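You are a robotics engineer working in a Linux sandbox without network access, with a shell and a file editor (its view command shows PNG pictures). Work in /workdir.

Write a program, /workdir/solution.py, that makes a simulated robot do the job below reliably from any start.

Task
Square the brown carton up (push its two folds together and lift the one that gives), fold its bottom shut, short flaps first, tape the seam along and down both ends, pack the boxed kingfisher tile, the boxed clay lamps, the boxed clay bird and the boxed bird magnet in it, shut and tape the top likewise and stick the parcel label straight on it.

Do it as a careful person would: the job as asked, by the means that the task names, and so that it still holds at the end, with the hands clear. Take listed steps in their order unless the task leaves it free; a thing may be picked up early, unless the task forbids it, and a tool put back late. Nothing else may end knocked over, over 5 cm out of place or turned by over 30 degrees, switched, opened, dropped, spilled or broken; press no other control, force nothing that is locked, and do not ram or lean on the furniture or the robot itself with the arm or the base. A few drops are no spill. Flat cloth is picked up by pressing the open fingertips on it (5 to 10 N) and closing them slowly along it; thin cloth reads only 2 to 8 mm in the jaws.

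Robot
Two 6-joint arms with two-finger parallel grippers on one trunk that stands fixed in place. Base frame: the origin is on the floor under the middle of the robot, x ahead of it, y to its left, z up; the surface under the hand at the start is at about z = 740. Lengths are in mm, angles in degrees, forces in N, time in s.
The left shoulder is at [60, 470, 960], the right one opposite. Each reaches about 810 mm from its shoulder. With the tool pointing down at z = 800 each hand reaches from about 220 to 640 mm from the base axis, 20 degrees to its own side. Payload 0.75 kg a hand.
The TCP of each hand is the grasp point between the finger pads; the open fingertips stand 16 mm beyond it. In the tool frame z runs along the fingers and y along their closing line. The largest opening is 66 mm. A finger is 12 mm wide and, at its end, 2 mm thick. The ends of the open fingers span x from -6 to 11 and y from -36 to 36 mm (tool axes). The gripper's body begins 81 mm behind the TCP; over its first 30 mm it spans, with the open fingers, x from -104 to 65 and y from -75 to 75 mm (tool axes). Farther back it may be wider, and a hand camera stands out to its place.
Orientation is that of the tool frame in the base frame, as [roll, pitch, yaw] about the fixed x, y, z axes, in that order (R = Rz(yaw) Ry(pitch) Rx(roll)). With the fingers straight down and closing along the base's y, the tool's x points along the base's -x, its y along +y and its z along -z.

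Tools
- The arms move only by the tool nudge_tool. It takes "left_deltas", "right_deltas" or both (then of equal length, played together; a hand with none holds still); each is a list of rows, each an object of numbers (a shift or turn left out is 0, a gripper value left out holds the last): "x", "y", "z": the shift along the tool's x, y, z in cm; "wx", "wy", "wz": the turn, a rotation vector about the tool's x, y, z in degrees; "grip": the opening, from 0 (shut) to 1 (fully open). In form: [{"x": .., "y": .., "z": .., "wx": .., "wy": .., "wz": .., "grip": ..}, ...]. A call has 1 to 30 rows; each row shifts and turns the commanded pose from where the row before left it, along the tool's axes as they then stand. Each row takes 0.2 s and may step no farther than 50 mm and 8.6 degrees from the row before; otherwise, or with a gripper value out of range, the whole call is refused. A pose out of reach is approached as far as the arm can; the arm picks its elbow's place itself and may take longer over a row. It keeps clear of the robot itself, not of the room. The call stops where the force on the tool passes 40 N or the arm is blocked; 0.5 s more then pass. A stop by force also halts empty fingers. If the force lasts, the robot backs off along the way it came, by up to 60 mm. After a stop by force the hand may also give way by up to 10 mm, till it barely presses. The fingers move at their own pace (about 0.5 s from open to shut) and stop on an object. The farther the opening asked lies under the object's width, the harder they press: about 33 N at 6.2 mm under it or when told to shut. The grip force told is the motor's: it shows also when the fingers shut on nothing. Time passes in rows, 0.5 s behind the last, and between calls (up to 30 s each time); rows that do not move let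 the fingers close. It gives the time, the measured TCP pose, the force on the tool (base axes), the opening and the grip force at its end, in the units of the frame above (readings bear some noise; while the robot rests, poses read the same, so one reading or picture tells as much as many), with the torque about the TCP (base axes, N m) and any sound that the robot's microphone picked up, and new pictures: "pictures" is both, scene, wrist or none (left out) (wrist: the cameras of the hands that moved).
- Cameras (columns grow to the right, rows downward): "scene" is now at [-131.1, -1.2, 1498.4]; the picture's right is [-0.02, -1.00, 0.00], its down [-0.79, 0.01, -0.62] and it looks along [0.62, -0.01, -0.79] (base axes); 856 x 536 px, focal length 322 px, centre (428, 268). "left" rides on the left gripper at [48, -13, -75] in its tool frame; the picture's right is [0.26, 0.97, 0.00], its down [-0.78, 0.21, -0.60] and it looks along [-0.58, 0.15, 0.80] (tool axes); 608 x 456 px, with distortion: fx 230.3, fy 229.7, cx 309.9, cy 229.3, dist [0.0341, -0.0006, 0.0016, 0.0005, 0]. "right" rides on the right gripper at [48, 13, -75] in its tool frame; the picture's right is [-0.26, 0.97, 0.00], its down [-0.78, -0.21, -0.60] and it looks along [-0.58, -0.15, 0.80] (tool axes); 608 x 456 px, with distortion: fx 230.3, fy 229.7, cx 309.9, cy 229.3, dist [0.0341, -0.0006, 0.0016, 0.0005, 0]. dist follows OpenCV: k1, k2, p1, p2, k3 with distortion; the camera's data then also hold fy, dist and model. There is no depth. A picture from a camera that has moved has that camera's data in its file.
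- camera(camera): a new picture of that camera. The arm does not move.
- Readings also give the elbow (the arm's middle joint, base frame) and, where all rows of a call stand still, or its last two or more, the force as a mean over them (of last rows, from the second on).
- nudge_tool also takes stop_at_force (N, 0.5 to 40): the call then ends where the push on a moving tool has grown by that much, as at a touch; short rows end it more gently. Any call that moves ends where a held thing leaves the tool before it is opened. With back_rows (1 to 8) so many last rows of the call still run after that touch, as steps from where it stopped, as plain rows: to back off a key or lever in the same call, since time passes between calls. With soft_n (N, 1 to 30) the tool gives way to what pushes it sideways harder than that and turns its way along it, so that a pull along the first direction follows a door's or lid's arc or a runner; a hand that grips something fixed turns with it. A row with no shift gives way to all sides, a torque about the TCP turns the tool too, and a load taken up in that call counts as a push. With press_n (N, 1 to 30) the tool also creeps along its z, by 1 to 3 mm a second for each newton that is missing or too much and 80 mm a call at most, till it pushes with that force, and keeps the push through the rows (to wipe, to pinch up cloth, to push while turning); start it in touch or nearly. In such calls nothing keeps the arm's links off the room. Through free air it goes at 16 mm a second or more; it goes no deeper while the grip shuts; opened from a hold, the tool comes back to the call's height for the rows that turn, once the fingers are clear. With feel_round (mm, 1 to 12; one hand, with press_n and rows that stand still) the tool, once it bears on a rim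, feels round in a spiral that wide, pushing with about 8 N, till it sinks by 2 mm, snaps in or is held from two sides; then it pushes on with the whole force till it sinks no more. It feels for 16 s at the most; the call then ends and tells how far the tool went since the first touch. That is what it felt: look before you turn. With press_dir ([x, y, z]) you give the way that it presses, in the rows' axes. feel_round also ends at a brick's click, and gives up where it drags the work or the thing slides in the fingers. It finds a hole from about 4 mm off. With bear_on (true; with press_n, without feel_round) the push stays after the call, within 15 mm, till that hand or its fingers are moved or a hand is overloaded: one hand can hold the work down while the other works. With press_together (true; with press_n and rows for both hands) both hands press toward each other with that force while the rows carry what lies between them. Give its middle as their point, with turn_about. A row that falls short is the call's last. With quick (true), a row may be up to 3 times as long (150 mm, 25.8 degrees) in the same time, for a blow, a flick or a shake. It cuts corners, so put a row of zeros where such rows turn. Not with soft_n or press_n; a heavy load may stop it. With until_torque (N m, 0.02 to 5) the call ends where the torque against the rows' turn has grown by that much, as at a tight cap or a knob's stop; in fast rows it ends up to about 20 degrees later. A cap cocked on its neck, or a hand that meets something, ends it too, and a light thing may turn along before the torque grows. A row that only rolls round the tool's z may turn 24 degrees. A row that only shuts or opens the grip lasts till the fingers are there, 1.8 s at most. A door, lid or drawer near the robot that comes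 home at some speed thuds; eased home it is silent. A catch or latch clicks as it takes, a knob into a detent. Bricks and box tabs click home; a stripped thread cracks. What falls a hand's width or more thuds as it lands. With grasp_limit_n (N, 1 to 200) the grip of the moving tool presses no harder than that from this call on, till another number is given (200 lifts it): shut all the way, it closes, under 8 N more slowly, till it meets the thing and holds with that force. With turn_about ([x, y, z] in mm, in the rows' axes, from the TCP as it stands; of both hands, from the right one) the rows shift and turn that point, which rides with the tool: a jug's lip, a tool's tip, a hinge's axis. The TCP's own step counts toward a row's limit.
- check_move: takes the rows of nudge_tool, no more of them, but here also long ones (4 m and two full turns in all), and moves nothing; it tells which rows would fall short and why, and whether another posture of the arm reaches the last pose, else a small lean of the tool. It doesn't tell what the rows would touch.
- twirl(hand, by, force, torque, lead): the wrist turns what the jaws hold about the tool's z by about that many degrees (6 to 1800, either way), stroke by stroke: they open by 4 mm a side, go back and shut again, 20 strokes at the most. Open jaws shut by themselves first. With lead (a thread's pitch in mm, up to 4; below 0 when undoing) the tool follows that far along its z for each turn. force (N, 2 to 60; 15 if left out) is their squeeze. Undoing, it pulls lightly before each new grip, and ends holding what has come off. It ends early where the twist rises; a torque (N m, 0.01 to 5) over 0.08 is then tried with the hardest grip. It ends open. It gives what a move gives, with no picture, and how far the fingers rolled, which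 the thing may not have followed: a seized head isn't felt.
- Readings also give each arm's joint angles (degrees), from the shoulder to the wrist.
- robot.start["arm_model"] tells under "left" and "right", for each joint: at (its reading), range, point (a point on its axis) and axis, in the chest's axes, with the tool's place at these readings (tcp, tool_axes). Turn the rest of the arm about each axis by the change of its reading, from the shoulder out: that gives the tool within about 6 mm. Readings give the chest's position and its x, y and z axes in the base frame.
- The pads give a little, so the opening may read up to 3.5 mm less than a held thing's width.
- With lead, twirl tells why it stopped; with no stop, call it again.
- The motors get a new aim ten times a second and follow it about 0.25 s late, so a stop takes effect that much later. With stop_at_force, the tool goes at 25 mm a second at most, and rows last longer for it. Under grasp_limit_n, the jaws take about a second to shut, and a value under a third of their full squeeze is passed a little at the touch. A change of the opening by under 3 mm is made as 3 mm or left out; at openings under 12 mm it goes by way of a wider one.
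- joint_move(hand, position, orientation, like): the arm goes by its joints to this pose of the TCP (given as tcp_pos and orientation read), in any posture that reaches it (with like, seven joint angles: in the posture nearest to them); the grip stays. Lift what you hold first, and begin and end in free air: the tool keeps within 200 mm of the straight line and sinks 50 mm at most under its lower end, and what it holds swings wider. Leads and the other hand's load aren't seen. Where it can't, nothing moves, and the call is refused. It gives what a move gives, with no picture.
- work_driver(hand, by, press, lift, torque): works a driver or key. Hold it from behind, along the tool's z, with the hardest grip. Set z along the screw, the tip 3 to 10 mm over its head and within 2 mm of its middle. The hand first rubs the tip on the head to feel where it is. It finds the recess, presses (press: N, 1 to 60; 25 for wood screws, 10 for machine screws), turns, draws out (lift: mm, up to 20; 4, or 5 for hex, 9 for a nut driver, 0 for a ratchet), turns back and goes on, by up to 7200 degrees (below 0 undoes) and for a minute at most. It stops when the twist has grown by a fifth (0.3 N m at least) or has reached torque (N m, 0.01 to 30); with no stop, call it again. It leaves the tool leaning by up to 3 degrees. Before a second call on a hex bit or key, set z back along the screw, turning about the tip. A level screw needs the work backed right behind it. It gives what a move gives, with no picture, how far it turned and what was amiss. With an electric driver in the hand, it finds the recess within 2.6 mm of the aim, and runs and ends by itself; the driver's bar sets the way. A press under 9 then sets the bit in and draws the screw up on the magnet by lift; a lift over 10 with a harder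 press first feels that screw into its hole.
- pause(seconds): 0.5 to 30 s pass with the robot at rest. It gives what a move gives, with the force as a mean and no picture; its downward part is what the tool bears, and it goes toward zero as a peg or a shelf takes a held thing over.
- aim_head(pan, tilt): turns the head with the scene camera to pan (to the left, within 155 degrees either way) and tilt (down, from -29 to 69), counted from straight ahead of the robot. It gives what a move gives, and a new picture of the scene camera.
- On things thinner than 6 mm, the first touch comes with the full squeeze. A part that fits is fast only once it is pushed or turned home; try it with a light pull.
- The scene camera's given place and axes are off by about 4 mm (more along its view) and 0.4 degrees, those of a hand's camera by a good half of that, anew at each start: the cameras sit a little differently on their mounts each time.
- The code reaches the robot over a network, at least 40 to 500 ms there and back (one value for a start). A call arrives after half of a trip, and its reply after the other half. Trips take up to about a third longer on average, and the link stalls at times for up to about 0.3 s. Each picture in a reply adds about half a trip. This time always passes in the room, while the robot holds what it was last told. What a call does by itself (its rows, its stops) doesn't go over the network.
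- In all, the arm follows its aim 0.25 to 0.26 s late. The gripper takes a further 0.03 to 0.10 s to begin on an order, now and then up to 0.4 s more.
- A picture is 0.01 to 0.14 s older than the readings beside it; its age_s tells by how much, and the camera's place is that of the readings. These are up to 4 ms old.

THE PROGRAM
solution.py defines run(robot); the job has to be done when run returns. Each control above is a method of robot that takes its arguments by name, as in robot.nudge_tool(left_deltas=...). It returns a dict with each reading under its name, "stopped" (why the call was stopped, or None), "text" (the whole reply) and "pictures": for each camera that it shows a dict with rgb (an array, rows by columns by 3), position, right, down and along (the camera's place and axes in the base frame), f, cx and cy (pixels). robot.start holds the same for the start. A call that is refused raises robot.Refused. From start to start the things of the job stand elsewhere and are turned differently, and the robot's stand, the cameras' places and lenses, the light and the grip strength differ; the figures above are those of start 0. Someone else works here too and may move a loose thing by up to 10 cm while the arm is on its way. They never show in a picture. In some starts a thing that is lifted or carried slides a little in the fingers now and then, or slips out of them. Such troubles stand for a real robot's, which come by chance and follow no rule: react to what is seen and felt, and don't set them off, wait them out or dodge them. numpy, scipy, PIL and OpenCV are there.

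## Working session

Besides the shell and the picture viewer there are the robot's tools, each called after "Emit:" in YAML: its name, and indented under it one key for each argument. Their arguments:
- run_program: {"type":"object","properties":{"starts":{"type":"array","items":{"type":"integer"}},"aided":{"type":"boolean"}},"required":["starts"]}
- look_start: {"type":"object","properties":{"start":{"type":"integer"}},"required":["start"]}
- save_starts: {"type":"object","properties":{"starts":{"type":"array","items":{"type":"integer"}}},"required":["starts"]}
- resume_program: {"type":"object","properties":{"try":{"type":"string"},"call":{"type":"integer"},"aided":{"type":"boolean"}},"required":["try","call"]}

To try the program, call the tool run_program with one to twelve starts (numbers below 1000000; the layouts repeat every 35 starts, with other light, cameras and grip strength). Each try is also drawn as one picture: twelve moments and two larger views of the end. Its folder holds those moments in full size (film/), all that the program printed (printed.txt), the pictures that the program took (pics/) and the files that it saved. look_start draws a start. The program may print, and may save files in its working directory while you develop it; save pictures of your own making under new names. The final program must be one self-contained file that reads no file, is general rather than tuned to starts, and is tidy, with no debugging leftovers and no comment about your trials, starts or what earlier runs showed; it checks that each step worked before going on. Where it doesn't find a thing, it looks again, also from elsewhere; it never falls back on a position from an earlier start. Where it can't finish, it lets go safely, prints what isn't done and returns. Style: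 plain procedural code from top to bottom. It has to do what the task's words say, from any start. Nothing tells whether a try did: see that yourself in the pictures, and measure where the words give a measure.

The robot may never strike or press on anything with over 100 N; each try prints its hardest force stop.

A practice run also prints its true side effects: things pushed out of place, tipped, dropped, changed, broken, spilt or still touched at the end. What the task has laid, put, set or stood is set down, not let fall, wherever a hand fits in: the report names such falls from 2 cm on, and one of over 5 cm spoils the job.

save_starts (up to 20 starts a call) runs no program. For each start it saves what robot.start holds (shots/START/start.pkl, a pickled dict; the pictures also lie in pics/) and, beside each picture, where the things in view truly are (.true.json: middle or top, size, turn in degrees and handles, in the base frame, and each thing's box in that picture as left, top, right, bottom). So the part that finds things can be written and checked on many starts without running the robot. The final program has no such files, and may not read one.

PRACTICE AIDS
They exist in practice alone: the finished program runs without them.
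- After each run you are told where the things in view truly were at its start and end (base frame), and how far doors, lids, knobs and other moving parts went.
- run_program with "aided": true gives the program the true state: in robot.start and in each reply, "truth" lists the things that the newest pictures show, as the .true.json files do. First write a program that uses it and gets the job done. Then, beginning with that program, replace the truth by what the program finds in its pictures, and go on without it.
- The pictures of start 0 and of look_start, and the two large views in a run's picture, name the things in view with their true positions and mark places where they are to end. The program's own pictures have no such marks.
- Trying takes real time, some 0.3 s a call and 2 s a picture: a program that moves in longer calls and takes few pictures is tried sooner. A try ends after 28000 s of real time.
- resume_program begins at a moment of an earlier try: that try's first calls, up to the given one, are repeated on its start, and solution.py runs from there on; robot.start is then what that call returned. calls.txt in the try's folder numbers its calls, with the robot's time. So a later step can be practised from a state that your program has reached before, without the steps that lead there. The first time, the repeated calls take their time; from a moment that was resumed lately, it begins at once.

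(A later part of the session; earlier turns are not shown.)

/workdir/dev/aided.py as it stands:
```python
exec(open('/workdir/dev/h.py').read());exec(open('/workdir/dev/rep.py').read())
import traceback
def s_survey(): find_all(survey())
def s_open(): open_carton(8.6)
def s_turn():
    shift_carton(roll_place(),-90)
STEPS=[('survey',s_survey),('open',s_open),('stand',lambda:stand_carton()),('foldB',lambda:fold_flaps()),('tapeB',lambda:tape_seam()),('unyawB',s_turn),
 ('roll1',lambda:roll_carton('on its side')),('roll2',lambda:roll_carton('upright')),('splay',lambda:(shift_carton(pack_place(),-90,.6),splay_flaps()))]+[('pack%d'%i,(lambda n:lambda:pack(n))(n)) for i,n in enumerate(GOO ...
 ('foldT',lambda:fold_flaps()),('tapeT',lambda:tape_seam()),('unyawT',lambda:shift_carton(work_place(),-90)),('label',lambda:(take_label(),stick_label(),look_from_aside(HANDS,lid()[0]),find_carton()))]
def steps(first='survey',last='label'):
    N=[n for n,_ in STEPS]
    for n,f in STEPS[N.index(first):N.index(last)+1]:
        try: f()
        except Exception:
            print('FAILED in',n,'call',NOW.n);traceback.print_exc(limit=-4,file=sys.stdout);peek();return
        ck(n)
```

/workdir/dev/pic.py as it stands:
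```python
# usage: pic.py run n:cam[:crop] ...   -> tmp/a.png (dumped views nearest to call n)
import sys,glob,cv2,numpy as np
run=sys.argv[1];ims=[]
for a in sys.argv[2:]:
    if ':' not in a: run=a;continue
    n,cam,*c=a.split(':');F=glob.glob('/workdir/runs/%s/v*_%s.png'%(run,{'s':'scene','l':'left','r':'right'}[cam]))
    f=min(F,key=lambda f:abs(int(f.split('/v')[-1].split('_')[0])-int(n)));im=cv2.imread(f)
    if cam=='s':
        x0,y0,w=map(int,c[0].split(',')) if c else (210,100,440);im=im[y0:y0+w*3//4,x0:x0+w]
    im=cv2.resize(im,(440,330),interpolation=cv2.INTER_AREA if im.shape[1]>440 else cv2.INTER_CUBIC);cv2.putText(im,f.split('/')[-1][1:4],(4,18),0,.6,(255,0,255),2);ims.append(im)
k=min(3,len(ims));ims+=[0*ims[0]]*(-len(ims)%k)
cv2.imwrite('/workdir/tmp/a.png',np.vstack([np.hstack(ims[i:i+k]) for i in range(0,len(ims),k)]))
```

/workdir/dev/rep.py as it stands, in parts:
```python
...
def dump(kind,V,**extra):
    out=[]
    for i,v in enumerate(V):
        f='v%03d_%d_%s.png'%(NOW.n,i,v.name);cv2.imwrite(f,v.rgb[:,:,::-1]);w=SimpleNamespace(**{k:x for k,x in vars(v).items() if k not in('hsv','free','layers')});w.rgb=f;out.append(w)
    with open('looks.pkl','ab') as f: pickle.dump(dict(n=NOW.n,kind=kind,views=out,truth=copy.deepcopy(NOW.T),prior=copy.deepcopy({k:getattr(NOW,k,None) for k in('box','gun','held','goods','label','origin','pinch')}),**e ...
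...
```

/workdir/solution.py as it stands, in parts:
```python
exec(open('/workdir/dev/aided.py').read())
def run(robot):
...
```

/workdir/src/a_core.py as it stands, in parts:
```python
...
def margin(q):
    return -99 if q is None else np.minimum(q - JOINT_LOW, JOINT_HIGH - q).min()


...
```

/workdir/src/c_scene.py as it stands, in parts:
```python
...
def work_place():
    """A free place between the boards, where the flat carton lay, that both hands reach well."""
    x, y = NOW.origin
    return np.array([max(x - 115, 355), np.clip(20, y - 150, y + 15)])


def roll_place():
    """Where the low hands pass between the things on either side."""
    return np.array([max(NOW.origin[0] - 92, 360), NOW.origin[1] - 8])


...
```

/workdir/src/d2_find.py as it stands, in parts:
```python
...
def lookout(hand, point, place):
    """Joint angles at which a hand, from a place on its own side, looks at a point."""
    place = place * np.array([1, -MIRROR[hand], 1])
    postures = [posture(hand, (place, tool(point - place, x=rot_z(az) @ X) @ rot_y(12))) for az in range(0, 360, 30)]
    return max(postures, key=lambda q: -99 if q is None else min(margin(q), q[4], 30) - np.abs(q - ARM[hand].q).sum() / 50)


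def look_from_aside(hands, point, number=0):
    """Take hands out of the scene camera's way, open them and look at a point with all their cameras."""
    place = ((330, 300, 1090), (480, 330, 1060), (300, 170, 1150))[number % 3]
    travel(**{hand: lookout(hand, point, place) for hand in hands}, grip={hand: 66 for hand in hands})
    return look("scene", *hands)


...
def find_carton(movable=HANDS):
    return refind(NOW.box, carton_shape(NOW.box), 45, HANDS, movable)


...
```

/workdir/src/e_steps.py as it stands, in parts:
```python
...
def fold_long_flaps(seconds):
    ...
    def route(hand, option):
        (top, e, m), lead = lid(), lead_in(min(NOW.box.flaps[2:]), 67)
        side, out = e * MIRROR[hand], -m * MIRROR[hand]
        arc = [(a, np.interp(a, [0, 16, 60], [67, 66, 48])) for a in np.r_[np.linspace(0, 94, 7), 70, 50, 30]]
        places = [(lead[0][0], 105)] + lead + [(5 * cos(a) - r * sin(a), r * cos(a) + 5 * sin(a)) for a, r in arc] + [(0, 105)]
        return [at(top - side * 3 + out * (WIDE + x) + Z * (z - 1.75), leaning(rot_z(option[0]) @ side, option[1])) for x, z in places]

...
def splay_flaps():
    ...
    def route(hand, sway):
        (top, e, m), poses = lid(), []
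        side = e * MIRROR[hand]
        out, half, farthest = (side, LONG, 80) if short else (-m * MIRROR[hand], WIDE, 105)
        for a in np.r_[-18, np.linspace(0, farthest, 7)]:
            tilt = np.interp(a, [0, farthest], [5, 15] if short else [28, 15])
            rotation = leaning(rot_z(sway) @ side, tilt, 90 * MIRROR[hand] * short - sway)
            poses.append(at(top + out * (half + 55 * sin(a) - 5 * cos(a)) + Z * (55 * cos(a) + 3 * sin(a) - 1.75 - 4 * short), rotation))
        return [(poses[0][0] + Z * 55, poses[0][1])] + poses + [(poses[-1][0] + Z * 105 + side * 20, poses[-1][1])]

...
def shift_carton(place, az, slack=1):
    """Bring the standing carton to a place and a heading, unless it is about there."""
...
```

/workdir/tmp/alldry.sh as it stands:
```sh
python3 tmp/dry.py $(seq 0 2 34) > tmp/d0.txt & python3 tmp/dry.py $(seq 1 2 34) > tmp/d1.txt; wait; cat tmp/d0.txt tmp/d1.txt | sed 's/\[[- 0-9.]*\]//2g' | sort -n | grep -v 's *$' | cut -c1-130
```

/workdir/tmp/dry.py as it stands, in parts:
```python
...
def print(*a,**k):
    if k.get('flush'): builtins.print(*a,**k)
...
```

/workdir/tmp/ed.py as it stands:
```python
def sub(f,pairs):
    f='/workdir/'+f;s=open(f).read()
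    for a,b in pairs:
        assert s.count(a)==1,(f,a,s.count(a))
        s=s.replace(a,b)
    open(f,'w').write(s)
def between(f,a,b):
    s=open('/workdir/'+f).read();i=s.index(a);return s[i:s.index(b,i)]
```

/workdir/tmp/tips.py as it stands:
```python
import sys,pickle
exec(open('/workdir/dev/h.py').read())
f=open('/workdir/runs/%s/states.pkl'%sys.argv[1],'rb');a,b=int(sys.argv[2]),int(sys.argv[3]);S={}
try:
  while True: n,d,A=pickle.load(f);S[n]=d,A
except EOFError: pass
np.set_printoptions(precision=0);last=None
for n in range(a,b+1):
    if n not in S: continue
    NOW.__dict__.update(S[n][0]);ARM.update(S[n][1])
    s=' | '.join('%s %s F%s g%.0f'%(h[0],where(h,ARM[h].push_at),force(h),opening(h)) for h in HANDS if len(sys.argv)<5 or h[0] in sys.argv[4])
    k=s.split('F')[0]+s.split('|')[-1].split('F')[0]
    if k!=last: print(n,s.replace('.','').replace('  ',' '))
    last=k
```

```bash
cd /workdir && python3 - <<'E'
exec(open('/workdir/tmp/ed.py').read())
sub('src/e_steps.py',[('poses.append(at(top + out * (half','poses.append(at(top - e * 30 * (not short) + out * (half'),('return [at(top - side * 3 + out','return [at(top - e * 20 - side * 3 + out')])
E
time sh tmp/alldry.sh
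```

```text
2 [426. 198.] 4s  tapeT:r=5 unyawT:r=5
4 [415.  11.] 3s  pack2:l=6 label:r=4
5 [481.  15.] 4s  pack3:l=5
7 [479.  98.] 3s  pack1:l=6
10 [418. 206.] 4s  tapeT:r=4 unyawT:r=4
12 [484.  70.] 4s ['tileclear -3'] 
13 [487.  54.] 4s  pack1:l=5
19 [405.   3.] 3s  pack1:l=7
20 [435.  39.] 3s  label:r=5
28 [448.  -1.] 4s  label:r=7
30 [466. 204.] 3s  stand:r=6 tapeT:r=5 unyawT:r=5
real	1m5.055s
user	1m54.157s
sys	0m10.073s
```

```bash
cd /workdir && python3 - <<'E'
exec(open('/workdir/tmp/ed.py').read())
sub('src/d2_find.py',[('''    place = place * np.array([1, -MIRROR[hand], 1])
''','''    place = place * np.array([1, -MIRROR[hand], 1]) + Y * np.clip(point[1], -100, 200)
''')])
sub('dev/aided.py',[("    shift_carton(roll_place(),-90)\n","    shift_carton(roll_place(),-90);dump('tape',look_from_aside(HANDS,lid()[0]))\n"),
("lambda:shift_carton(work_place(),-90))","lambda:(shift_carton(work_place(),-90),dump('tape',look_from_aside(HANDS,lid()[0]))))"),
("look_from_aside(HANDS,lid()[0]),find_carton())","dump('end',look_from_aside(HANDS,lid()[0])))")])
E
cat > tmp/t9.py <<'E'
import sys;sys.argv=['x'];exec(open('/workdir/tmp/dry.py').read())
for h in HANDS:
    ARM[h]=SimpleNamespace(q=SURVEY[2].copy())
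    for pl in ((330,300,1090),(480,330,1060),(300,170,1150)):
        out=[]
        for pt in ([360,-20,900],[420,200,844],[360,200,990],[600,550,760] if h=='left' else [480,-480,800],[320,250,760] if h=='left' else [450,-150,780]):
            q=lookout(h,np.array(pt,float),pl);out.append('-' if q is None else '%.0f/%.0f'%(margin(q),q[4]))
        builtins.print(h,pl,*out)
E
python3 tmp/t9.py
```

```text
left (330, 300, 1090) 41/85 30/96 20/106 58/66 27/99
left (480, 330, 1060) 32/94 19/107 4/122 51/75 11/115
left (300, 170, 1150) 48/78 33/93 31/95 32/94 34/92
right (330, 300, 1090) 34/92 73/51 65/61 39/87 36/90
right (480, 330, 1060) 27/99 39/85 41/80 32/94 33/93
right (300, 170, 1150) 46/80 35/73 43/65 26/100 39/87
```

Emit:
run_program:
  starts: [4,26,30,13,12,10]
  aided: true

```text
start 4: the program ran to its end; ended at 994 s after 554 calls; force stops 0; side effects: none; picture: runs/072_start4/film.png
truly, at the start (base frame, mm): brown carton middle [415.0, 11.0, 742.0], turned -81.0 degrees; boxed kingfisher tile middle [318.0, 200.0, 765.0], turned -107.0 degrees; brown carton inside top [371.0, 4.0, 818.0], turned -81.0 degrees; boxed clay lamps middle [581.0, 234.0, 767.0], turned -30.0 degrees; boxed clay bird middle [355.0, 369.0, 770.0], turned 150.0 degrees; boxed bird magnet middle [455.0, 370.0, 763.0], turned 63.0 degrees; parcel label middle [432.0, -473.0, 827.0], turned -93.0 degrees; brown carton back bottom flap middle [352.0, -151.0, 751.0], turned to 0.0 degrees (shut 90.0, open 0.0); brown carton front bottom flap middle [327.0, -3.0, 742.0], turned to 0.0 degrees (shut 90.0, open 0.0); brown carton left bottom flap middle [326.0, 27.0, 748.0], turned to 0.0 degrees (shut 90.0, open 0.0); brown carton back wall middle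 [439.0, -136.0, 751.0], turned to 178.0 degrees (shut 90.0, open 0.0); brown carton left wall middle [410.0, 41.0, 748.0], turned to 2.0 degrees (shut 90.0, open 0.0); brown carton back top flap middle [527.0, -122.0, 751.0], turned to 0.0 degrees (shut 90.0, open 0.0); order ware board middle [445.0, 301.0, 746.0], turned -86.0 degrees; brown carton front top flap middle [502.0, 26.0, 742.0], turned to 0.0 degrees (shut 90.0, open 0.0); brown carton left top flap middle [494.0, 55.0, 748.0], turned to 0.0 degrees (shut 90.0, open 0.0)
truly, at the end (base frame, mm): brown carton middle [435.0, 20.0, 792.0], turned -90.0 degrees; parcel label middle [432.0, -473.0, 827.0], turned -93.0 degrees; label feeder middle [458.0, -474.0, 789.0], turned -93.0 degrees; packing ware board middle [430.0, -407.0, 746.0], turned -93.0 degrees; blue tape gun middle [428.0, -339.0, 781.0], turned -3.0 degrees; brown carton left top flap middle [358.0, 89.0, 839.0], turned to 90.0 degrees (shut 90.0, open 0.0); brown carton left wall middle [358.0, 127.0, 792.0], turned to 89.8 degrees (shut 90.0, open 0.0); order ware board middle [445.0, 301.0, 746.0], turned -86.0 degrees; brown carton back top flap middle [319.0, 20.0, 843.0], turned to 90.2 degrees (shut 90.0, open 0.0); brown carton front top flap middle [397.0, 20.0, 843.0], turned to 90.3 degrees (shut 90.0, open 0.0); brown carton back wall middle [281.0, 20.0, 792.0], turned to 90.2 degrees (shut 90.0, open 0.0); brown carton right top flap middle [358.0, -48.0, 839.0], turned to 90.0 degrees (shut 90.0, open 0.0)
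truly, parts that move: brown carton back bottom flap turns from 90 (shut) to 0 (open) degrees: 0 at the start, -1.4 to 90.3 on the way, 90.1 at the end; brown carton front bottom flap turns from 90 (shut) to 0 (open) degrees: 0 at the start, -1.5 to 90.3 on the way, 90 at the end; brown carton left bottom flap turns from 90 (shut) to 0 (open) degrees: 0 at the start, -1.1 to 143.8 on the way, 89.8 at the end; brown carton back wall turns from 90 (shut) to 0 (open) degrees: 178 at the start, 45 to 178 on the way, 90.2 at the end; brown carton left wall turns from 90 (shut) to 0 (open) degrees: 2 at the start, 2 to 135 on the way, 89.8 at the end; brown carton back top flap turns from 90 (shut) to 0 (open) degrees: 0 at the start, -99.5 to 90.3 on the way, 90.2 at the end; brown carton front top flap turns from 90 (shut) to 0 (open) degrees: 0 at the start, -98.9 to 90.3 on the way, 90.3 at the end; brown carton left top flap turns from 90 (shut) to 0 (open) degrees: 0 at the start, -77.2 to 146.3 on the way, 90 at the end
survey:28 open:81 stand:112 foldB:137 tapeB:226 unyawB:244 roll1:257 roll2:271 splay:297 pack0:319 pack1:350 pack2:377 pack3:412 foldT:437 tapeT:531 unyawT:552 FAILED in label call 553
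Traceback (most recent call last):
  File "/workdir/src/e_steps.py", line 648, in take_label
    close_in(hover, find_label)
    ~~~~~~~~^^^^^^^^^^^^^^^^^^^
  File "/workdir/src/e_steps.py", line 8, in close_in
    result, postures = hover(), [ARM[hand].q for hand in HANDS]
                       ~~~~~^^
  File "/workdir/src/e_steps.py", line 646, in hover
    go(right=poses[1])
    ~~^^^^^^^^^^^^^^^^
  File "/workdir/src/a_core.py", line 293, in go
    raise Failed("a pose is out of reach")
<run_path>.Failed: a pose is out of reach
554 LOOK s bT=90.2 bW=90.2 fT=90.3 lT=90 lW=89.8 rT=90 rW=89.8 C [435  20 792] yaw -90 tilt 90

start 26: the program ran to its end; ended at 111 s after 70 calls; force stops 0; side effects: sh carton is still touched; sh carton right is still touched; sh carton left is still touched; picture: runs/072_start26/film.png
truly, at the start (base frame, mm): brown carton middle [468.0, 175.0, 742.0], turned -78.0 degrees; boxed kingfisher tile middle [349.0, 509.0, 765.0], turned -8.0 degrees; brown carton inside top [425.0, 166.0, 818.0], turned -78.0 degrees; boxed clay lamps middle [574.0, 376.0, 767.0], turned -5.0 degrees; boxed clay bird middle [437.0, 447.0, 770.0], turned 166.0 degrees; boxed bird magnet middle [343.0, 385.0, 763.0], turned 41.0 degrees; parcel label middle [465.0, -308.0, 827.0], turned -91.0 degrees; brown carton back bottom flap middle [412.0, 11.0, 751.0], turned to 0.0 degrees (shut 90.0, open 0.0); brown carton back wall middle [499.0, 28.0, 751.0], turned to 178.0 degrees (shut 90.0, open 0.0); blue tape gun middle [460.0, -175.0, 781.0], turned -1.0 degrees; brown carton front bottom flap middle [381.0, 157.0, 742.0], turned to 0.0 degrees (shut 90.0, open 0.0); brown carton left bottom flap middle [379.0, 188.0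, 748.0], turned to 0.0 degrees (shut 90.0, open 0.0); brown carton back top flap middle [586.0, 46.0, 751.0], turned to 0.0 degrees (shut 90.0, open 0.0); brown carton left wall middle [462.0, 205.0, 748.0], turned to 2.0 degrees (shut 90.0, open 0.0); packing ware board middle [461.0, -242.0, 746.0], turned -91.0 degrees; order ware board middle [481.0, 451.0, 746.0], turned -93.0 degrees
truly, at the end (base frame, mm): brown carton middle [499.0, 160.0, 743.0], turned -100.0 degrees; boxed kingfisher tile middle [349.0, 509.0, 765.0], turned -8.0 degrees; brown carton inside top [453.0, 168.0, 819.0], turned -100.0 degrees; boxed clay lamps middle [574.0, 376.0, 767.0], turned -5.0 degrees; boxed clay bird middle [437.0, 447.0, 770.0], turned 166.0 degrees; boxed bird magnet middle [343.0, 385.0, 763.0], turned 41.0 degrees; parcel label middle [465.0, -308.0, 827.0], turned -91.0 degrees; brown carton back wall middle [471.0, 13.0, 753.0], turned to 178.0 degrees (shut 90.0, open 0.0); brown carton left wall middle [504.0, 190.0, 750.0], turned to 2.0 degrees (shut 90.0, open 0.0); brown carton back bottom flap middle [384.0, 28.0, 751.0], turned to -0.7 degrees (shut 90.0, open 0.0); brown carton left bottom flap middle [420.0, 205.0, 748.0], turned to -0.8 degrees (shut 90.0, open 0.0); blue tape gun middle [460.0, -176.0, 781.0], turned -1.0 degrees; brown carton front bottom flap middle [411.0, 176.0, 742.0], turned to 1.3 degrees (shut 90.0, open 0.0); brown carton back top flap middle [559.0, -3.0, 756.0], turned to -1.3 degrees (shut 90.0, open 0.0); brown carton left top flap middle [587.0, 174.0, 752.0], turned to 0.0 degrees (shut 90.0, open 0.0); order ware board middle [481.0, 451.0, 746.0], turned -93.0 degrees
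truly, parts that move: brown carton back bottom flap turns from 90 (shut) to 0 (open) degrees: 0 at the start, -0.7 to 0 on the way, -0.7 at the end; brown carton back wall turns from 90 (shut) to 0 (open) degrees: 178 at the start, 178 to 178 on the way, 178 at the end; brown carton front bottom flap turns from 90 (shut) to 0 (open) degrees: 0 at the start, 0 to 1.3 on the way, 1.3 at the end; brown carton left bottom flap turns from 90 (shut) to 0 (open) degrees: 0 at the start, -0.8 to 0 on the way, -0.8 at the end; brown carton back top flap turns from 90 (shut) to 0 (open) degrees: 0 at the start, -1.3 to 0.1 on the way, -1.3 at the end; brown carton left wall turns from 90 (shut) to 0 (open) degrees: 2 at the start, 2 to 2 on the way, 2 at the end; brown carton left top flap turns from 90 (shut) to 0 (open) degrees: 0 at the start, 0 to 0 on the way, 0 at the end; brown carton front top flap turns from 90 (shut) to 0 (open) degrees: 0 at the start, 0 to 0 on the way, 0 at the end
survey:28 FAILED in open call 69
Traceback (most recent call last):
  File "<string>", line 13, in steps
  File "<string>", line 4, in s_open
  File "/workdir/src/e_steps.py", line 129, in open_carton
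    raise Failed("the fold did not give")
<run_path>.Failed: the fold did not give
 70 LOOK s bB=-0.7 bT=-1.3 bW=178 fB=1.3 lB=-0.8 lW=2 rB=1.1 C [499 160 743] yaw -100 tilt 2

start 30: the program ran to its end; ended at 622 s after 298 calls; force stops 0; side effects: none; picture: runs/072_start30/film.png
truly, at the start (base frame, mm): brown carton middle [466.0, 204.0, 742.0], turned -97.0 degrees; boxed kingfisher tile middle [390.0, 388.0, 765.0], turned 34.0 degrees; brown carton inside top [421.0, 210.0, 818.0], turned -97.0 degrees; boxed clay lamps middle [608.0, 396.0, 767.0], turned 79.0 degrees; boxed clay bird middle [591.0, 508.0, 770.0], turned -9.0 degrees; boxed bird magnet middle [490.0, 583.0, 763.0], turned -17.0 degrees; parcel label middle [482.0, -274.0, 827.0], turned -93.0 degrees; brown carton back bottom flap middle [359.0, 67.0, 751.0], turned to 0.0 degrees (shut 90.0, open 0.0); brown carton back wall middle [447.0, 55.0, 751.0], turned to 178.0 degrees (shut 90.0, open 0.0); brown carton front bottom flap middle [378.0, 215.0, 742.0], turned to 0.0 degrees (shut 90.0, open 0.0); order ware board middle [463.0, 478.0, 746.0], turned -88.0 degrees; brown carton left bottom flap middle [385.0, 245.0, 748.0], turned to 0.0 degrees (shut 90.0, open 0.0); brown carton back top flap middle [535.0, 44.0, 751.0], turned to 0.0 degrees (shut 90.0, open 0.0); blue tape gun middle [483.0, -141.0, 781.0], turned -3.0 degrees; brown carton left wall middle [469.0, 234.0, 748.0], turned to 2.0 degrees (shut 90.0, open 0.0); packing ware board middle [481.0, -208.0, 746.0], turned -93.0 degrees
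truly, at the end (base frame, mm): brown carton middle [412.0, 197.0, 864.0], turned -92.0 degrees; boxed kingfisher tile middle [390.0, 388.0, 765.0], turned 34.0 degrees; brown carton inside top [369.0, 199.0, 787.0], turned -92.0 degrees; boxed clay lamps middle [608.0, 396.0, 767.0], turned 79.0 degrees; boxed clay bird middle [591.0, 508.0, 770.0], turned -9.0 degrees; boxed bird magnet middle [490.0, 583.0, 763.0], turned -17.0 degrees; parcel label middle [483.0, -274.0, 827.0], turned -93.0 degrees; brown carton left top flap middle [307.0, 304.0, 897.0], turned to 1.3 degrees (shut 90.0, open 0.0); brown carton right top flap middle [298.0, 92.0, 898.0], turned to 1.5 degrees (shut 90.0, open 0.0); brown carton front top flap middle [367.0, 199.0, 941.0], turned to -1.3 degrees (shut 90.0, open 0.0); brown carton left wall middle [351.0, 303.0, 825.0], turned to 87.4 degrees (shut 90.0, open 0.0); brown carton right wall middle [342.0, 90.0, 825.0], turned to 87.4 degrees (shut 90.0, open 0.0); brown carton back top flap middle [235.0, 198.0, 862.0], turned to 1.1 degrees (shut 90.0, open 0.0); brown carton left bottom flap middle [375.0, 264.0, 785.0], turned to 89.8 degrees (shut 90.0, open 0.0); brown carton right bottom flap middle [367.0, 127.0, 783.0], turned to 89.1 degrees (shut 90.0, open 0.0); brown carton back wall middle [280.0, 196.0, 785.0], turned to 92.6 degrees (shut 90.0, open 0.0)
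truly, parts that move: brown carton back bottom flap turns from 90 (shut) to 0 (open) degrees: 0 at the start, -5.9 to 90.4 on the way, 59 at the end; brown carton back wall turns from 90 (shut) to 0 (open) degrees: 178 at the start, 45 to 178 on the way, 92.6 at the end; brown carton front bottom flap turns from 90 (shut) to 0 (open) degrees: 0 at the start, -1.5 to 90.4 on the way, 52.5 at the end; brown carton left bottom flap turns from 90 (shut) to 0 (open) degrees: 0 at the start, 0 to 151 on the way, 89.8 at the end; brown carton back top flap turns from 90 (shut) to 0 (open) degrees: 0 at the start, 0 to 2.8 on the way, 1.1 at the end; brown carton left wall turns from 90 (shut) to 0 (open) degrees: 2 at the start, 2 to 135 on the way, 87.4 at the end; brown carton left top flap turns from 90 (shut) to 0 (open) degrees: 0 at the start, -0.1 to 1.3 on the way, 1.3 at the end; brown carton front top flap turns from 90 (shut) to 0 (open) degrees: 0 at the start, -2.2 to 11.8 on the way, -1.3 at the end
survey:28 open:54 stand:83 foldB:142 tapeB:232 unyawB:257 roll1:270 FAILED in roll2 call 297
Traceback (most recent call last):
  File "<string>", line 8, in <lambda>
  File "/workdir/src/e_steps.py", line 365, in roll_carton
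    find_carton()
    ~~~~~~~~~~~^^
  File "/workdir/src/d2_find.py", line 175, in find_carton
    return refind(NOW.box, carton_shape(NOW.box), 45, HANDS, movable)
  File "/workdir/src/d2_find.py", line 84, in refind
    raise Failed("a thing was not found")
<run_path>.Failed: a thing was not found
298 LOOK s bT=1.1 bW=92.6 fT=-1.3 lB=89.8 lT=1.3 lW=87.4 rB=89.1 rT=1.5 rW=87.4 C [412 197 864] yaw -92 tilt 121

start 13: the program ran to its end; ended at 87 s after 56 calls; force stops 0; side effects: sh carton left is still touched; picture: runs/072_start13/film.png
truly, at the start (base frame, mm): brown carton middle [487.0, 54.0, 742.0], turned -91.0 degrees; boxed kingfisher tile middle [400.0, 242.0, 765.0], turned -80.0 degrees; brown carton inside top [442.0, 54.0, 818.0], turned -91.0 degrees; boxed clay lamps middle [595.0, 242.0, 767.0], turned 170.0 degrees; boxed clay bird middle [513.0, 324.0, 770.0], turned 121.0 degrees; boxed bird magnet middle [582.0, 410.0, 763.0], turned -92.0 degrees; parcel label middle [477.0, -420.0, 827.0], turned -96.0 degrees; order ware board middle [489.0, 352.0, 746.0], turned -86.0 degrees; brown carton back bottom flap middle [395.0, -94.0, 751.0], turned to 0.0 degrees (shut 90.0, open 0.0); brown carton left bottom flap middle [403.0, 85.0, 748.0], turned to 0.0 degrees (shut 90.0, open 0.0); brown carton front bottom flap middle [398.0, 55.0, 742.0], turned to 0.0 degrees (shut 90.0, open 0.0); brown carton left wall middle [488.0, 84.0, 748.0], turned to 2.0 degrees (shut 90.0, open 0.0); brown carton back wall middle [484.0, -96.0, 751.0], turned to 178.0 degrees (shut 90.0, open 0.0); brown carton left top flap middle [572.0, 82.0, 748.0], turned to 0.0 degrees (shut 90.0, open 0.0); brown carton front top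 flap middle [576.0, 52.0, 742.0], turned to 0.0 degrees (shut 90.0, open 0.0); yellow kingfisher t-shirt middle [773.0, 399.0, 772.0], its own corners (two of the hem, then the upper outer ends) [[694.0, 395.0, 741.0], [766.0, 403.0, 741.0], [822.0, 301.0, 741.0], [718.0, 476.0, 741.0]], the middle of its top edge [857.0, 377.0, 745.0], 20% lying open
truly, at the end (base frame, mm): brown carton middle [488.0, 43.0, 742.0], turned -92.0 degrees; boxed kingfisher tile middle [400.0, 242.0, 765.0], turned -80.0 degrees; brown carton inside top [443.0, 44.0, 819.0], turned -92.0 degrees; boxed clay lamps middle [595.0, 242.0, 767.0], turned 170.0 degrees; boxed clay bird middle [513.0, 324.0, 770.0], turned 121.0 degrees; boxed bird magnet middle [582.0, 410.0, 763.0], turned -92.0 degrees; parcel label middle [477.0, -420.0, 827.0], turned -96.0 degrees; brown carton back bottom flap middle [393.0, -104.0, 751.0], turned to 0.0 degrees (shut 90.0, open 0.0); brown carton back wall middle [482.0, -107.0, 751.0], turned to 178.0 degrees (shut 90.0, open 0.0); brown carton left wall middle [489.0, 73.0, 748.0], turned to 2.0 degrees (shut 90.0, open 0.0); brown carton left bottom flap middle [404.0, 76.0, 748.0], turned to 0.0 degrees (shut 90.0, open 0.0); brown carton front bottom flap middle [399.0, 46.0, 742.0], turned to 0.0 degrees (shut 90.0, open 0.0); blue tape gun middle [485.0, -287.0, 781.0], turned -6.0 degrees; brown carton back top flap middle [571.0, -110.0, 751.0], turned to 0.0 degrees (shut 90.0, open 0.0); brown carton left top flap middle [574.0, 70.0, 748.0], turned to 0.0 degrees (shut 90.0, open 0.0); brown carton front top flap middle [577.0, 39.0, 742.0], turned to 0.0 degrees (shut 90.0, open 0.0)
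truly, parts that move: brown carton back bottom flap turns from 90 (shut) to 0 (open) degrees: 0 at the start, 0 to 0 on the way, 0 at the end; brown carton left bottom flap turns from 90 (shut) to 0 (open) degrees: 0 at the start, 0 to 0 on the way, 0 at the end; brown carton front bottom flap turns from 90 (shut) to 0 (open) degrees: 0 at the start, 0 to 0 on the way, 0 at the end; brown carton left wall turns from 90 (shut) to 0 (open) degrees: 2 at the start, 2 to 2 on the way, 2 at the end; brown carton back wall turns from 90 (shut) to 0 (open) degrees: 178 at the start, 178 to 178 on the way, 178 at the end; brown carton left top flap turns from 90 (shut) to 0 (open) degrees: 0 at the start, 0 to 0 on the way, 0 at the end; brown carton front top flap turns from 90 (shut) to 0 (open) degrees: 0 at the start, 0 to 0 on the way, 0 at the end; brown carton back top flap turns from 90 (shut) to 0 (open) degrees: 0 at the start, 0 to 0 on the way, 0 at the end
survey:28 FAILED in open call 55
Traceback (most recent call last):
  File "<string>", line 13, in steps
  File "<string>", line 4, in s_open
  File "/workdir/src/e_steps.py", line 122, in open_carton
    raise Failed("a fingertip slipped over its fold")
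<run_path>.Failed: a fingertip slipped over its fold
 56 LOOK s bW=178 lW=2 C [488  43 742] yaw -92 tilt 0

start 12: the program ran to its end; ended at 1053 s after 604 calls; force stops 0; side effects: none; picture: runs/072_start12/film.png
truly, at the start (base frame, mm): brown carton middle [484.0, 70.0, 742.0], turned -89.0 degrees; boxed kingfisher tile middle [363.0, 219.0, 765.0], turned -173.0 degrees; brown carton inside top [440.0, 69.0, 818.0], turned -89.0 degrees; boxed clay lamps middle [564.0, 258.0, 767.0], turned 125.0 degrees; boxed clay bird middle [375.0, 346.0, 770.0], turned -154.0 degrees; boxed bird magnet middle [518.0, 458.0, 763.0], turned 82.0 degrees; parcel label middle [482.0, -428.0, 827.0], turned -94.0 degrees; brown carton back bottom flap middle [397.0, -81.0, 751.0], turned to 0.0 degrees (shut 90.0, open 0.0); brown carton back wall middle [486.0, -80.0, 751.0], turned to 178.0 degrees (shut 90.0, open 0.0); brown carton front bottom flap middle [395.0, 69.0, 742.0], turned to 0.0 degrees (shut 90.0, open 0.0); brown carton left bottom flap middle [399.0, 99.0, 748.0], turned to 0.0 degrees (shut 90.0, open 0.0); brown carton left wall middle [484.0, 100.0, 748.0], turned to 2.0 degrees (shut 90.0, open 0.0); brown carton back top flap middle [575.0, -79.0, 751.0], turned to 0.0 degrees (shut 90.0, open 0.0); order ware board middle [471.0, 348.0, 746.0], turned -90.0 degrees; blue tape gun middle [485.0, -296.0, 781.0], turned -4.0 degrees; brown carton front top flap middle [573.0, 71.0, 742.0], turned to 0.0 degrees (shut 90.0, open 0.0)
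truly, at the end (base frame, mm): brown carton middle [443.0, 12.0, 792.0], turned -92.0 degrees; boxed kingfisher tile middle [372.0, 76.0, 760.0], turned 175.0 degrees; brown carton inside top [366.0, 15.0, 748.0], turned -92.0 degrees; boxed clay lamps middle [367.0, -50.0, 762.0], turned 0.0 degrees; boxed clay bird middle [345.0, 16.0, 775.0], turned 179.0 degrees; boxed bird magnet middle [395.0, 13.0, 754.0], turned -2.0 degrees; parcel label middle [334.0, 8.0, 865.0], turned -3.0 degrees; brown carton right top flap middle [362.0, -129.0, 830.0], turned to -103.7 degrees (shut 90.0, open 0.0); brown carton left top flap middle [371.0, 159.0, 830.0], turned to -103.7 degrees (shut 90.0, open 0.0); brown carton right wall middle [363.0, -92.0, 792.0], turned to 89.8 degrees (shut 90.0, open 0.0); blue tape gun middle [475.0, -291.0, 781.0], turned -5.0 degrees; brown carton left wall middle [370.0, 122.0, 792.0], turned to 89.8 degrees (shut 90.0, open 0.0); order ware board middle [471.0, 348.0, 746.0], turned -90.0 degrees; brown carton back top flap middle [324.0, 16.0, 859.0], turned to 65.7 degrees (shut 90.0, open 0.0); brown carton front top flap middle [409.0, 14.0, 860.0], turned to 64.0 degrees (shut 90.0, open 0.0); label feeder middle [508.0, -430.0, 789.0], turned -94.0 degrees
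truly, parts that move: brown carton back bottom flap turns from 90 (shut) to 0 (open) degrees: 0 at the start, -1.4 to 90.3 on the way, 90 at the end; brown carton back wall turns from 90 (shut) to 0 (open) degrees: 178 at the start, 45 to 178 on the way, 90.2 at the end; brown carton front bottom flap turns from 90 (shut) to 0 (open) degrees: 0 at the start, -1.5 to 90.3 on the way, 90 at the end; brown carton left bottom flap turns from 90 (shut) to 0 (open) degrees: 0 at the start, 0 to 143 on the way, 89.7 at the end; brown carton left wall turns from 90 (shut) to 0 (open) degrees: 2 at the start, 2 to 135 on the way, 89.8 at the end; brown carton back top flap turns from 90 (shut) to 0 (open) degrees: 0 at the start, -96.7 to 110.6 on the way, 65.7 at the end; brown carton front top flap turns from 90 (shut) to 0 (open) degrees: 0 at the start, -94.8 to 110.3 on the way, 64 at the end; brown carton left top flap turns from 90 (shut) to 0 (open) degrees: 0 at the start, -170 to 12.6 on the way, -103.7 at the end
survey:29 open:58 stand:89 foldB:114 tapeB:203 unyawB:221 roll1:234 roll2:248 splay:288 pack0:320 pack1:347 pack2:373 pack3:406 foldT:445 tapeT:538 unyawT:559 label:604

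start 10: the program ran to its end; ended at 114 s after 62 calls; force stops 0; side effects: sh lamps is still touched; picture: runs/072_start10/film.png
truly, at the start (base frame, mm): brown carton middle [418.0, 206.0, 742.0], turned -85.0 degrees; boxed kingfisher tile middle [534.0, 575.0, 765.0], turned -143.0 degrees; brown carton inside top [373.0, 202.0, 818.0], turned -85.0 degrees; boxed clay lamps middle [410.0, 346.0, 767.0], turned 3.0 degrees; boxed clay bird middle [409.0, 546.0, 770.0], turned -26.0 degrees; boxed bird magnet middle [547.0, 423.0, 763.0], turned 92.0 degrees; parcel label middle [427.0, -268.0, 827.0], turned -87.0 degrees; brown carton back bottom flap middle [342.0, 49.0, 751.0], turned to 0.0 degrees (shut 90.0, open 0.0); brown carton back wall middle [430.0, 56.0, 751.0], turned to 178.0 degrees (shut 90.0, open 0.0); order ware board middle [428.0, 472.0, 746.0], turned -93.0 degrees; blue tape gun middle [412.0, -136.0, 781.0], turned 3.0 degrees; brown carton front bottom flap middle [329.0, 199.0, 742.0], turned to 0.0 degrees (shut 90.0, open 0.0); brown carton left bottom flap middle [331.0, 229.0, 748.0], turned to 0.0 degrees (shut 90.0, open 0.0); brown carton back top flap middle [519.0, 64.0, 751.0], turned to 0.0 degrees (shut 90.0, open 0.0); brown carton left wall middle [415.0, 236.0, 748.0], turned to 2.0 degrees (shut 90.0, open 0.0); packing ware board middle [418.0, -203.0, 746.0], turned -87.0 degrees
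truly, at the end (base frame, mm): brown carton middle [429.0, 204.0, 742.0], turned -96.0 degrees; boxed kingfisher tile middle [537.0, 587.0, 765.0], turned -144.0 degrees; brown carton inside top [384.0, 209.0, 818.0], turned -96.0 degrees; boxed clay lamps middle [413.0, 347.0, 768.0], turned -4.0 degrees; boxed clay bird middle [412.0, 560.0, 770.0], turned -27.0 degrees; boxed bird magnet middle [548.0, 435.0, 763.0], turned 91.0 degrees; parcel label middle [427.0, -268.0, 827.0], turned -87.0 degrees; brown carton left wall middle [432.0, 234.0, 748.0], turned to 2.0 degrees (shut 90.0, open 0.0); brown carton back wall middle [412.0, 55.0, 751.0], turned to 178.0 degrees (shut 90.0, open 0.0); brown carton back bottom flap middle [324.0, 65.0, 751.0], turned to 0.0 degrees (shut 90.0, open 0.0); brown carton left bottom flap middle [348.0, 243.0, 748.0], turned to 0.0 degrees (shut 90.0, open 0.0); blue tape gun middle [412.0, -136.0, 781.0], turned 3.0 degrees; brown carton front bottom flap middle [340.0, 214.0, 742.0], turned to 0.0 degrees (shut 90.0, open 0.0); brown carton left top flap middle [516.0, 224.0, 748.0], turned to 0.0 degrees (shut 90.0, open 0.0); brown carton back top flap middle [500.0, 45.0, 751.0], turned to 0.1 degrees (shut 90.0, open 0.0); brown carton front top flap middle [517.0, 194.0, 742.0], turned to 0.0 degrees (shut 90.0, open 0.0)
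truly, parts that move: brown carton back bottom flap turns from 90 (shut) to 0 (open) degrees: 0 at the start, 0 to 0 on the way, 0 at the end; brown carton back wall turns from 90 (shut) to 0 (open) degrees: 178 at the start, 178 to 178 on the way, 178 at the end; brown carton front bottom flap turns from 90 (shut) to 0 (open) degrees: 0 at the start, 0 to 0 on the way, 0 at the end; brown carton left bottom flap turns from 90 (shut) to 0 (open) degrees: 0 at the start, 0 to 0 on the way, 0 at the end; brown carton back top flap turns from 90 (shut) to 0 (open) degrees: 0 at the start, 0 to 0.1 on the way, 0.1 at the end; brown carton left wall turns from 90 (shut) to 0 (open) degrees: 2 at the start, 2 to 2 on the way, 2 at the end; brown carton left top flap turns from 90 (shut) to 0 (open) degrees: 0 at the start, 0 to 0 on the way, 0 at the end; brown carton front top flap turns from 90 (shut) to 0 (open) degrees: 0 at the start, 0 to 0 on the way, 0 at the end
survey:28 FAILED in open call 61
Traceback (most recent call last):
  File "<string>", line 13, in steps
  File "<string>", line 4, in s_open
  File "/workdir/src/e_steps.py", line 110, in open_carton
    raise Failed("the fingertips did not get down beside the folds")
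<run_path>.Failed: the fingertips did not get down beside the folds
 62 LOOK s bW=178 lW=2 C [429 204 742] yaw -96 tilt 0
```

```bash
cd /workdir
for s in 26 13; do echo S$s; cut -c1-120 runs/072_start$s/log.txt | awk '/CK survey/{f=1} f' | tail -7; done; python3 tmp/tips.py 072_start26 52 66;  python3 tmp/tips.py 072_start13 42 56; echo; python3 tmp/tips.py 072_start10 58 61; grep -h calib runs/072_start{26,13,10,4,12,30}/log.txt runs/071_start{26,13}/log.txt | cut -c1-130
```

```text
S26
 41 find_flat sleeve sh2 w 0.68 (0.44) at [494 163] -99 moved [ 37 -13] -7 carton err [-1.4  1.4] 0.9 tilt 0
 46 find_flat sleeve sh2 w 0.68 (0.43) at [494 162] -99 moved [ 0 -1] -0 carton err [-1.9  0.4] 0.7 tilt 0
 62 [5 z15 s359.9 F30]
 63 [8 z21 s359.9 F28]
 64 [11 z29 s359.9 F24]
 65 [16 z33 s360.3 F15]
 66 [25 z51 s360.1 F15]
S13
 28 == CK survey t 37.6
 33 find_flat sleeve sh2 w 0.67 (0.43) at [489  57] -91 moved [-3  0] 0 carton err [2.2 3.1] 0.4 tilt 0
 41 find_flat sleeve sh2 w 0.68 (0.44) at [493  56] -94 moved [ 6 -1] -1 carton err [1.6 4.2] 1.1 tilt 0
 46 find_flat sleeve sh2 w 0.70 (0.46) at [494  55] -94 moved [0 0] -0 carton err [2.1 3.7] 0.9 tilt 0
52 l [476 277 747] F[-6 6 14] g0 | r [418 -88 748] F[ 2 1 -3] g66
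53 l [477 277 747] F[-7 6 16] g0 | r [418 -87 749] F[ 5 3 -3] g66
54 l [477 277 747] F[-10  8 16] g0 | r [418 -84 751] F[-3 -3 1] g66
55 l [477 277 747] F[-9 8 14] g0 | r [418 -84 750] F[-4 -4 1] g66
57 l [477 277 747] F[-9 8 15] g0 | r [419 -84 747] F[1 1 2] g66
58 l [478 274 746] F[-3 14 16] g0 | r [417 -82 747] F[-1 -3 2] g66
59 l [478 273 746] F[-2 23 16] g0 | r [417 -82 747] F[ -4 -12  2] g66
62 l [479 273 746] F[-1 28 11] g0 | r [421 -82 755] F[-10 -31  2] g66
63 l [479 273 746] F[-1 27 11] g0 | r [420 -82 761] F[ -8 -28  2] g66
64 l [479 273 746] F[-1 25 11] g0 | r [419 -81 769] F[ -4 -22 -1] g66
65 l [479 272 746] F[ 1 22 10] g0 | r [418 -82 773] F[ 3 -10 -2] g66
66 l [479 272 746] F[ 1 19 10] g0 | r [422 -81 791] F[ 3 -12  0] g66
42 l [465 177 887] F[-5 2 -1] g0 | r [ 443 -172 899] F[ 5 3 -1] g66
43 l [466 175 798] F[ 1 -0 1] g0 | r [ 443 -170 826] F[1 1 2] g66
47 l [466 169 760] F[ 0 -0 2] g0 | r [ 440 -202 758] F[1 1 2] g66
48 l [466 170 742] F[-1 1 2] g0 | r [ 439 -202 741] F[-3 -1 6] g66
49 l [466 169 742] F[-1 1 2] g0 | r [ 439 -201 750] F[-1 -1 -3] g66
50 l [465 168 741] F[-4 4 3] g0 | r [ 441 -198 749] F[-4 -3 1] g66
51 l [465 168 741] F[-4 5 5] g0 | r [ 441 -197 748] F[-4 -3 2] g66
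52 l [465 167 741] F[-4 5 5] g0 | r [ 442 -196 750] F[-2 -2 -2] g66
53 l [465 166 741] F[-5 5 3] g0 | r [ 441 -196 750] F[ 5 3 -2] g66
55 l [458 154 741] F[-4 5 2] g0 | r [ 440 -190 751] F[-4 -3 1] g66

58 l [404 322 797] F[1 1 2] g0 | r [369 -23 826] F[1 1 2] g66
60 l [407 314 764] F[-4 -5 8] g0 | r [364 -52 758] F[1 1 2] g66
61 l [411 309 758] F[-7 -5 23] g0 | r [362 -54 740] F[-7 -9 7] g66
 28 calib px 0.27 n 348 [array([-0.8, -0.4, -0.3,  2.1,  1.8, -0.7]), array([-0.1, -0.2, -0.3,  0.4,  1.4, -1.2])]
 28 calib px 0.28 n 462 [array([-0.7,  0.4, -0.2,  0.7, -1. ,  2. ]), array([ 0.6,  0.3,  0.1, -0.8, -3.5, -0.2])]
 28 calib px 0.24 n 292 [array([ 0.6,  0. ,  0.1, -1.7, -0.4,  0.1]), array([ 0.9,  0.1,  0.2, -2.7, -0.4,  1.3])]
 28 calib px 0.29 n 421 [array([ 0.3,  0.1,  0.2, -0.9,  1.1, -1.3]), array([-0.6, -0.3,  0.3,  1.7,  1.2,  3.4])]
 28 calib px 0.29 n 402 [array([ 0.1,  0.4,  0.3, -2. ,  0.9,  2.3]), array([ 0.9,  0.2,  0.2, -1.1, -1.2,  1.3])]
 28 calib px 0.29 n 332 [array([ 0.2, -0.1,  0.2, -1.2,  0.2, -0.6]), array([-0.1,  0.3, -0.4,  0.9,  0.7, -0. ])]
 28 calib px 0.30 n 384 [array([-0.8, -0.4, -0.3,  2.1,  1.8, -0.7]), array([-0.1, -0.2, -0.3,  0.4,  1.5, -1.3])]
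 28 calib px 0.28 n 447 [array([-0.7,  0.3, -0.2,  0.7, -1. ,  2. ]), array([ 0.6,  0.3,  0.1, -0.8, -3.4, -0.1])]
```

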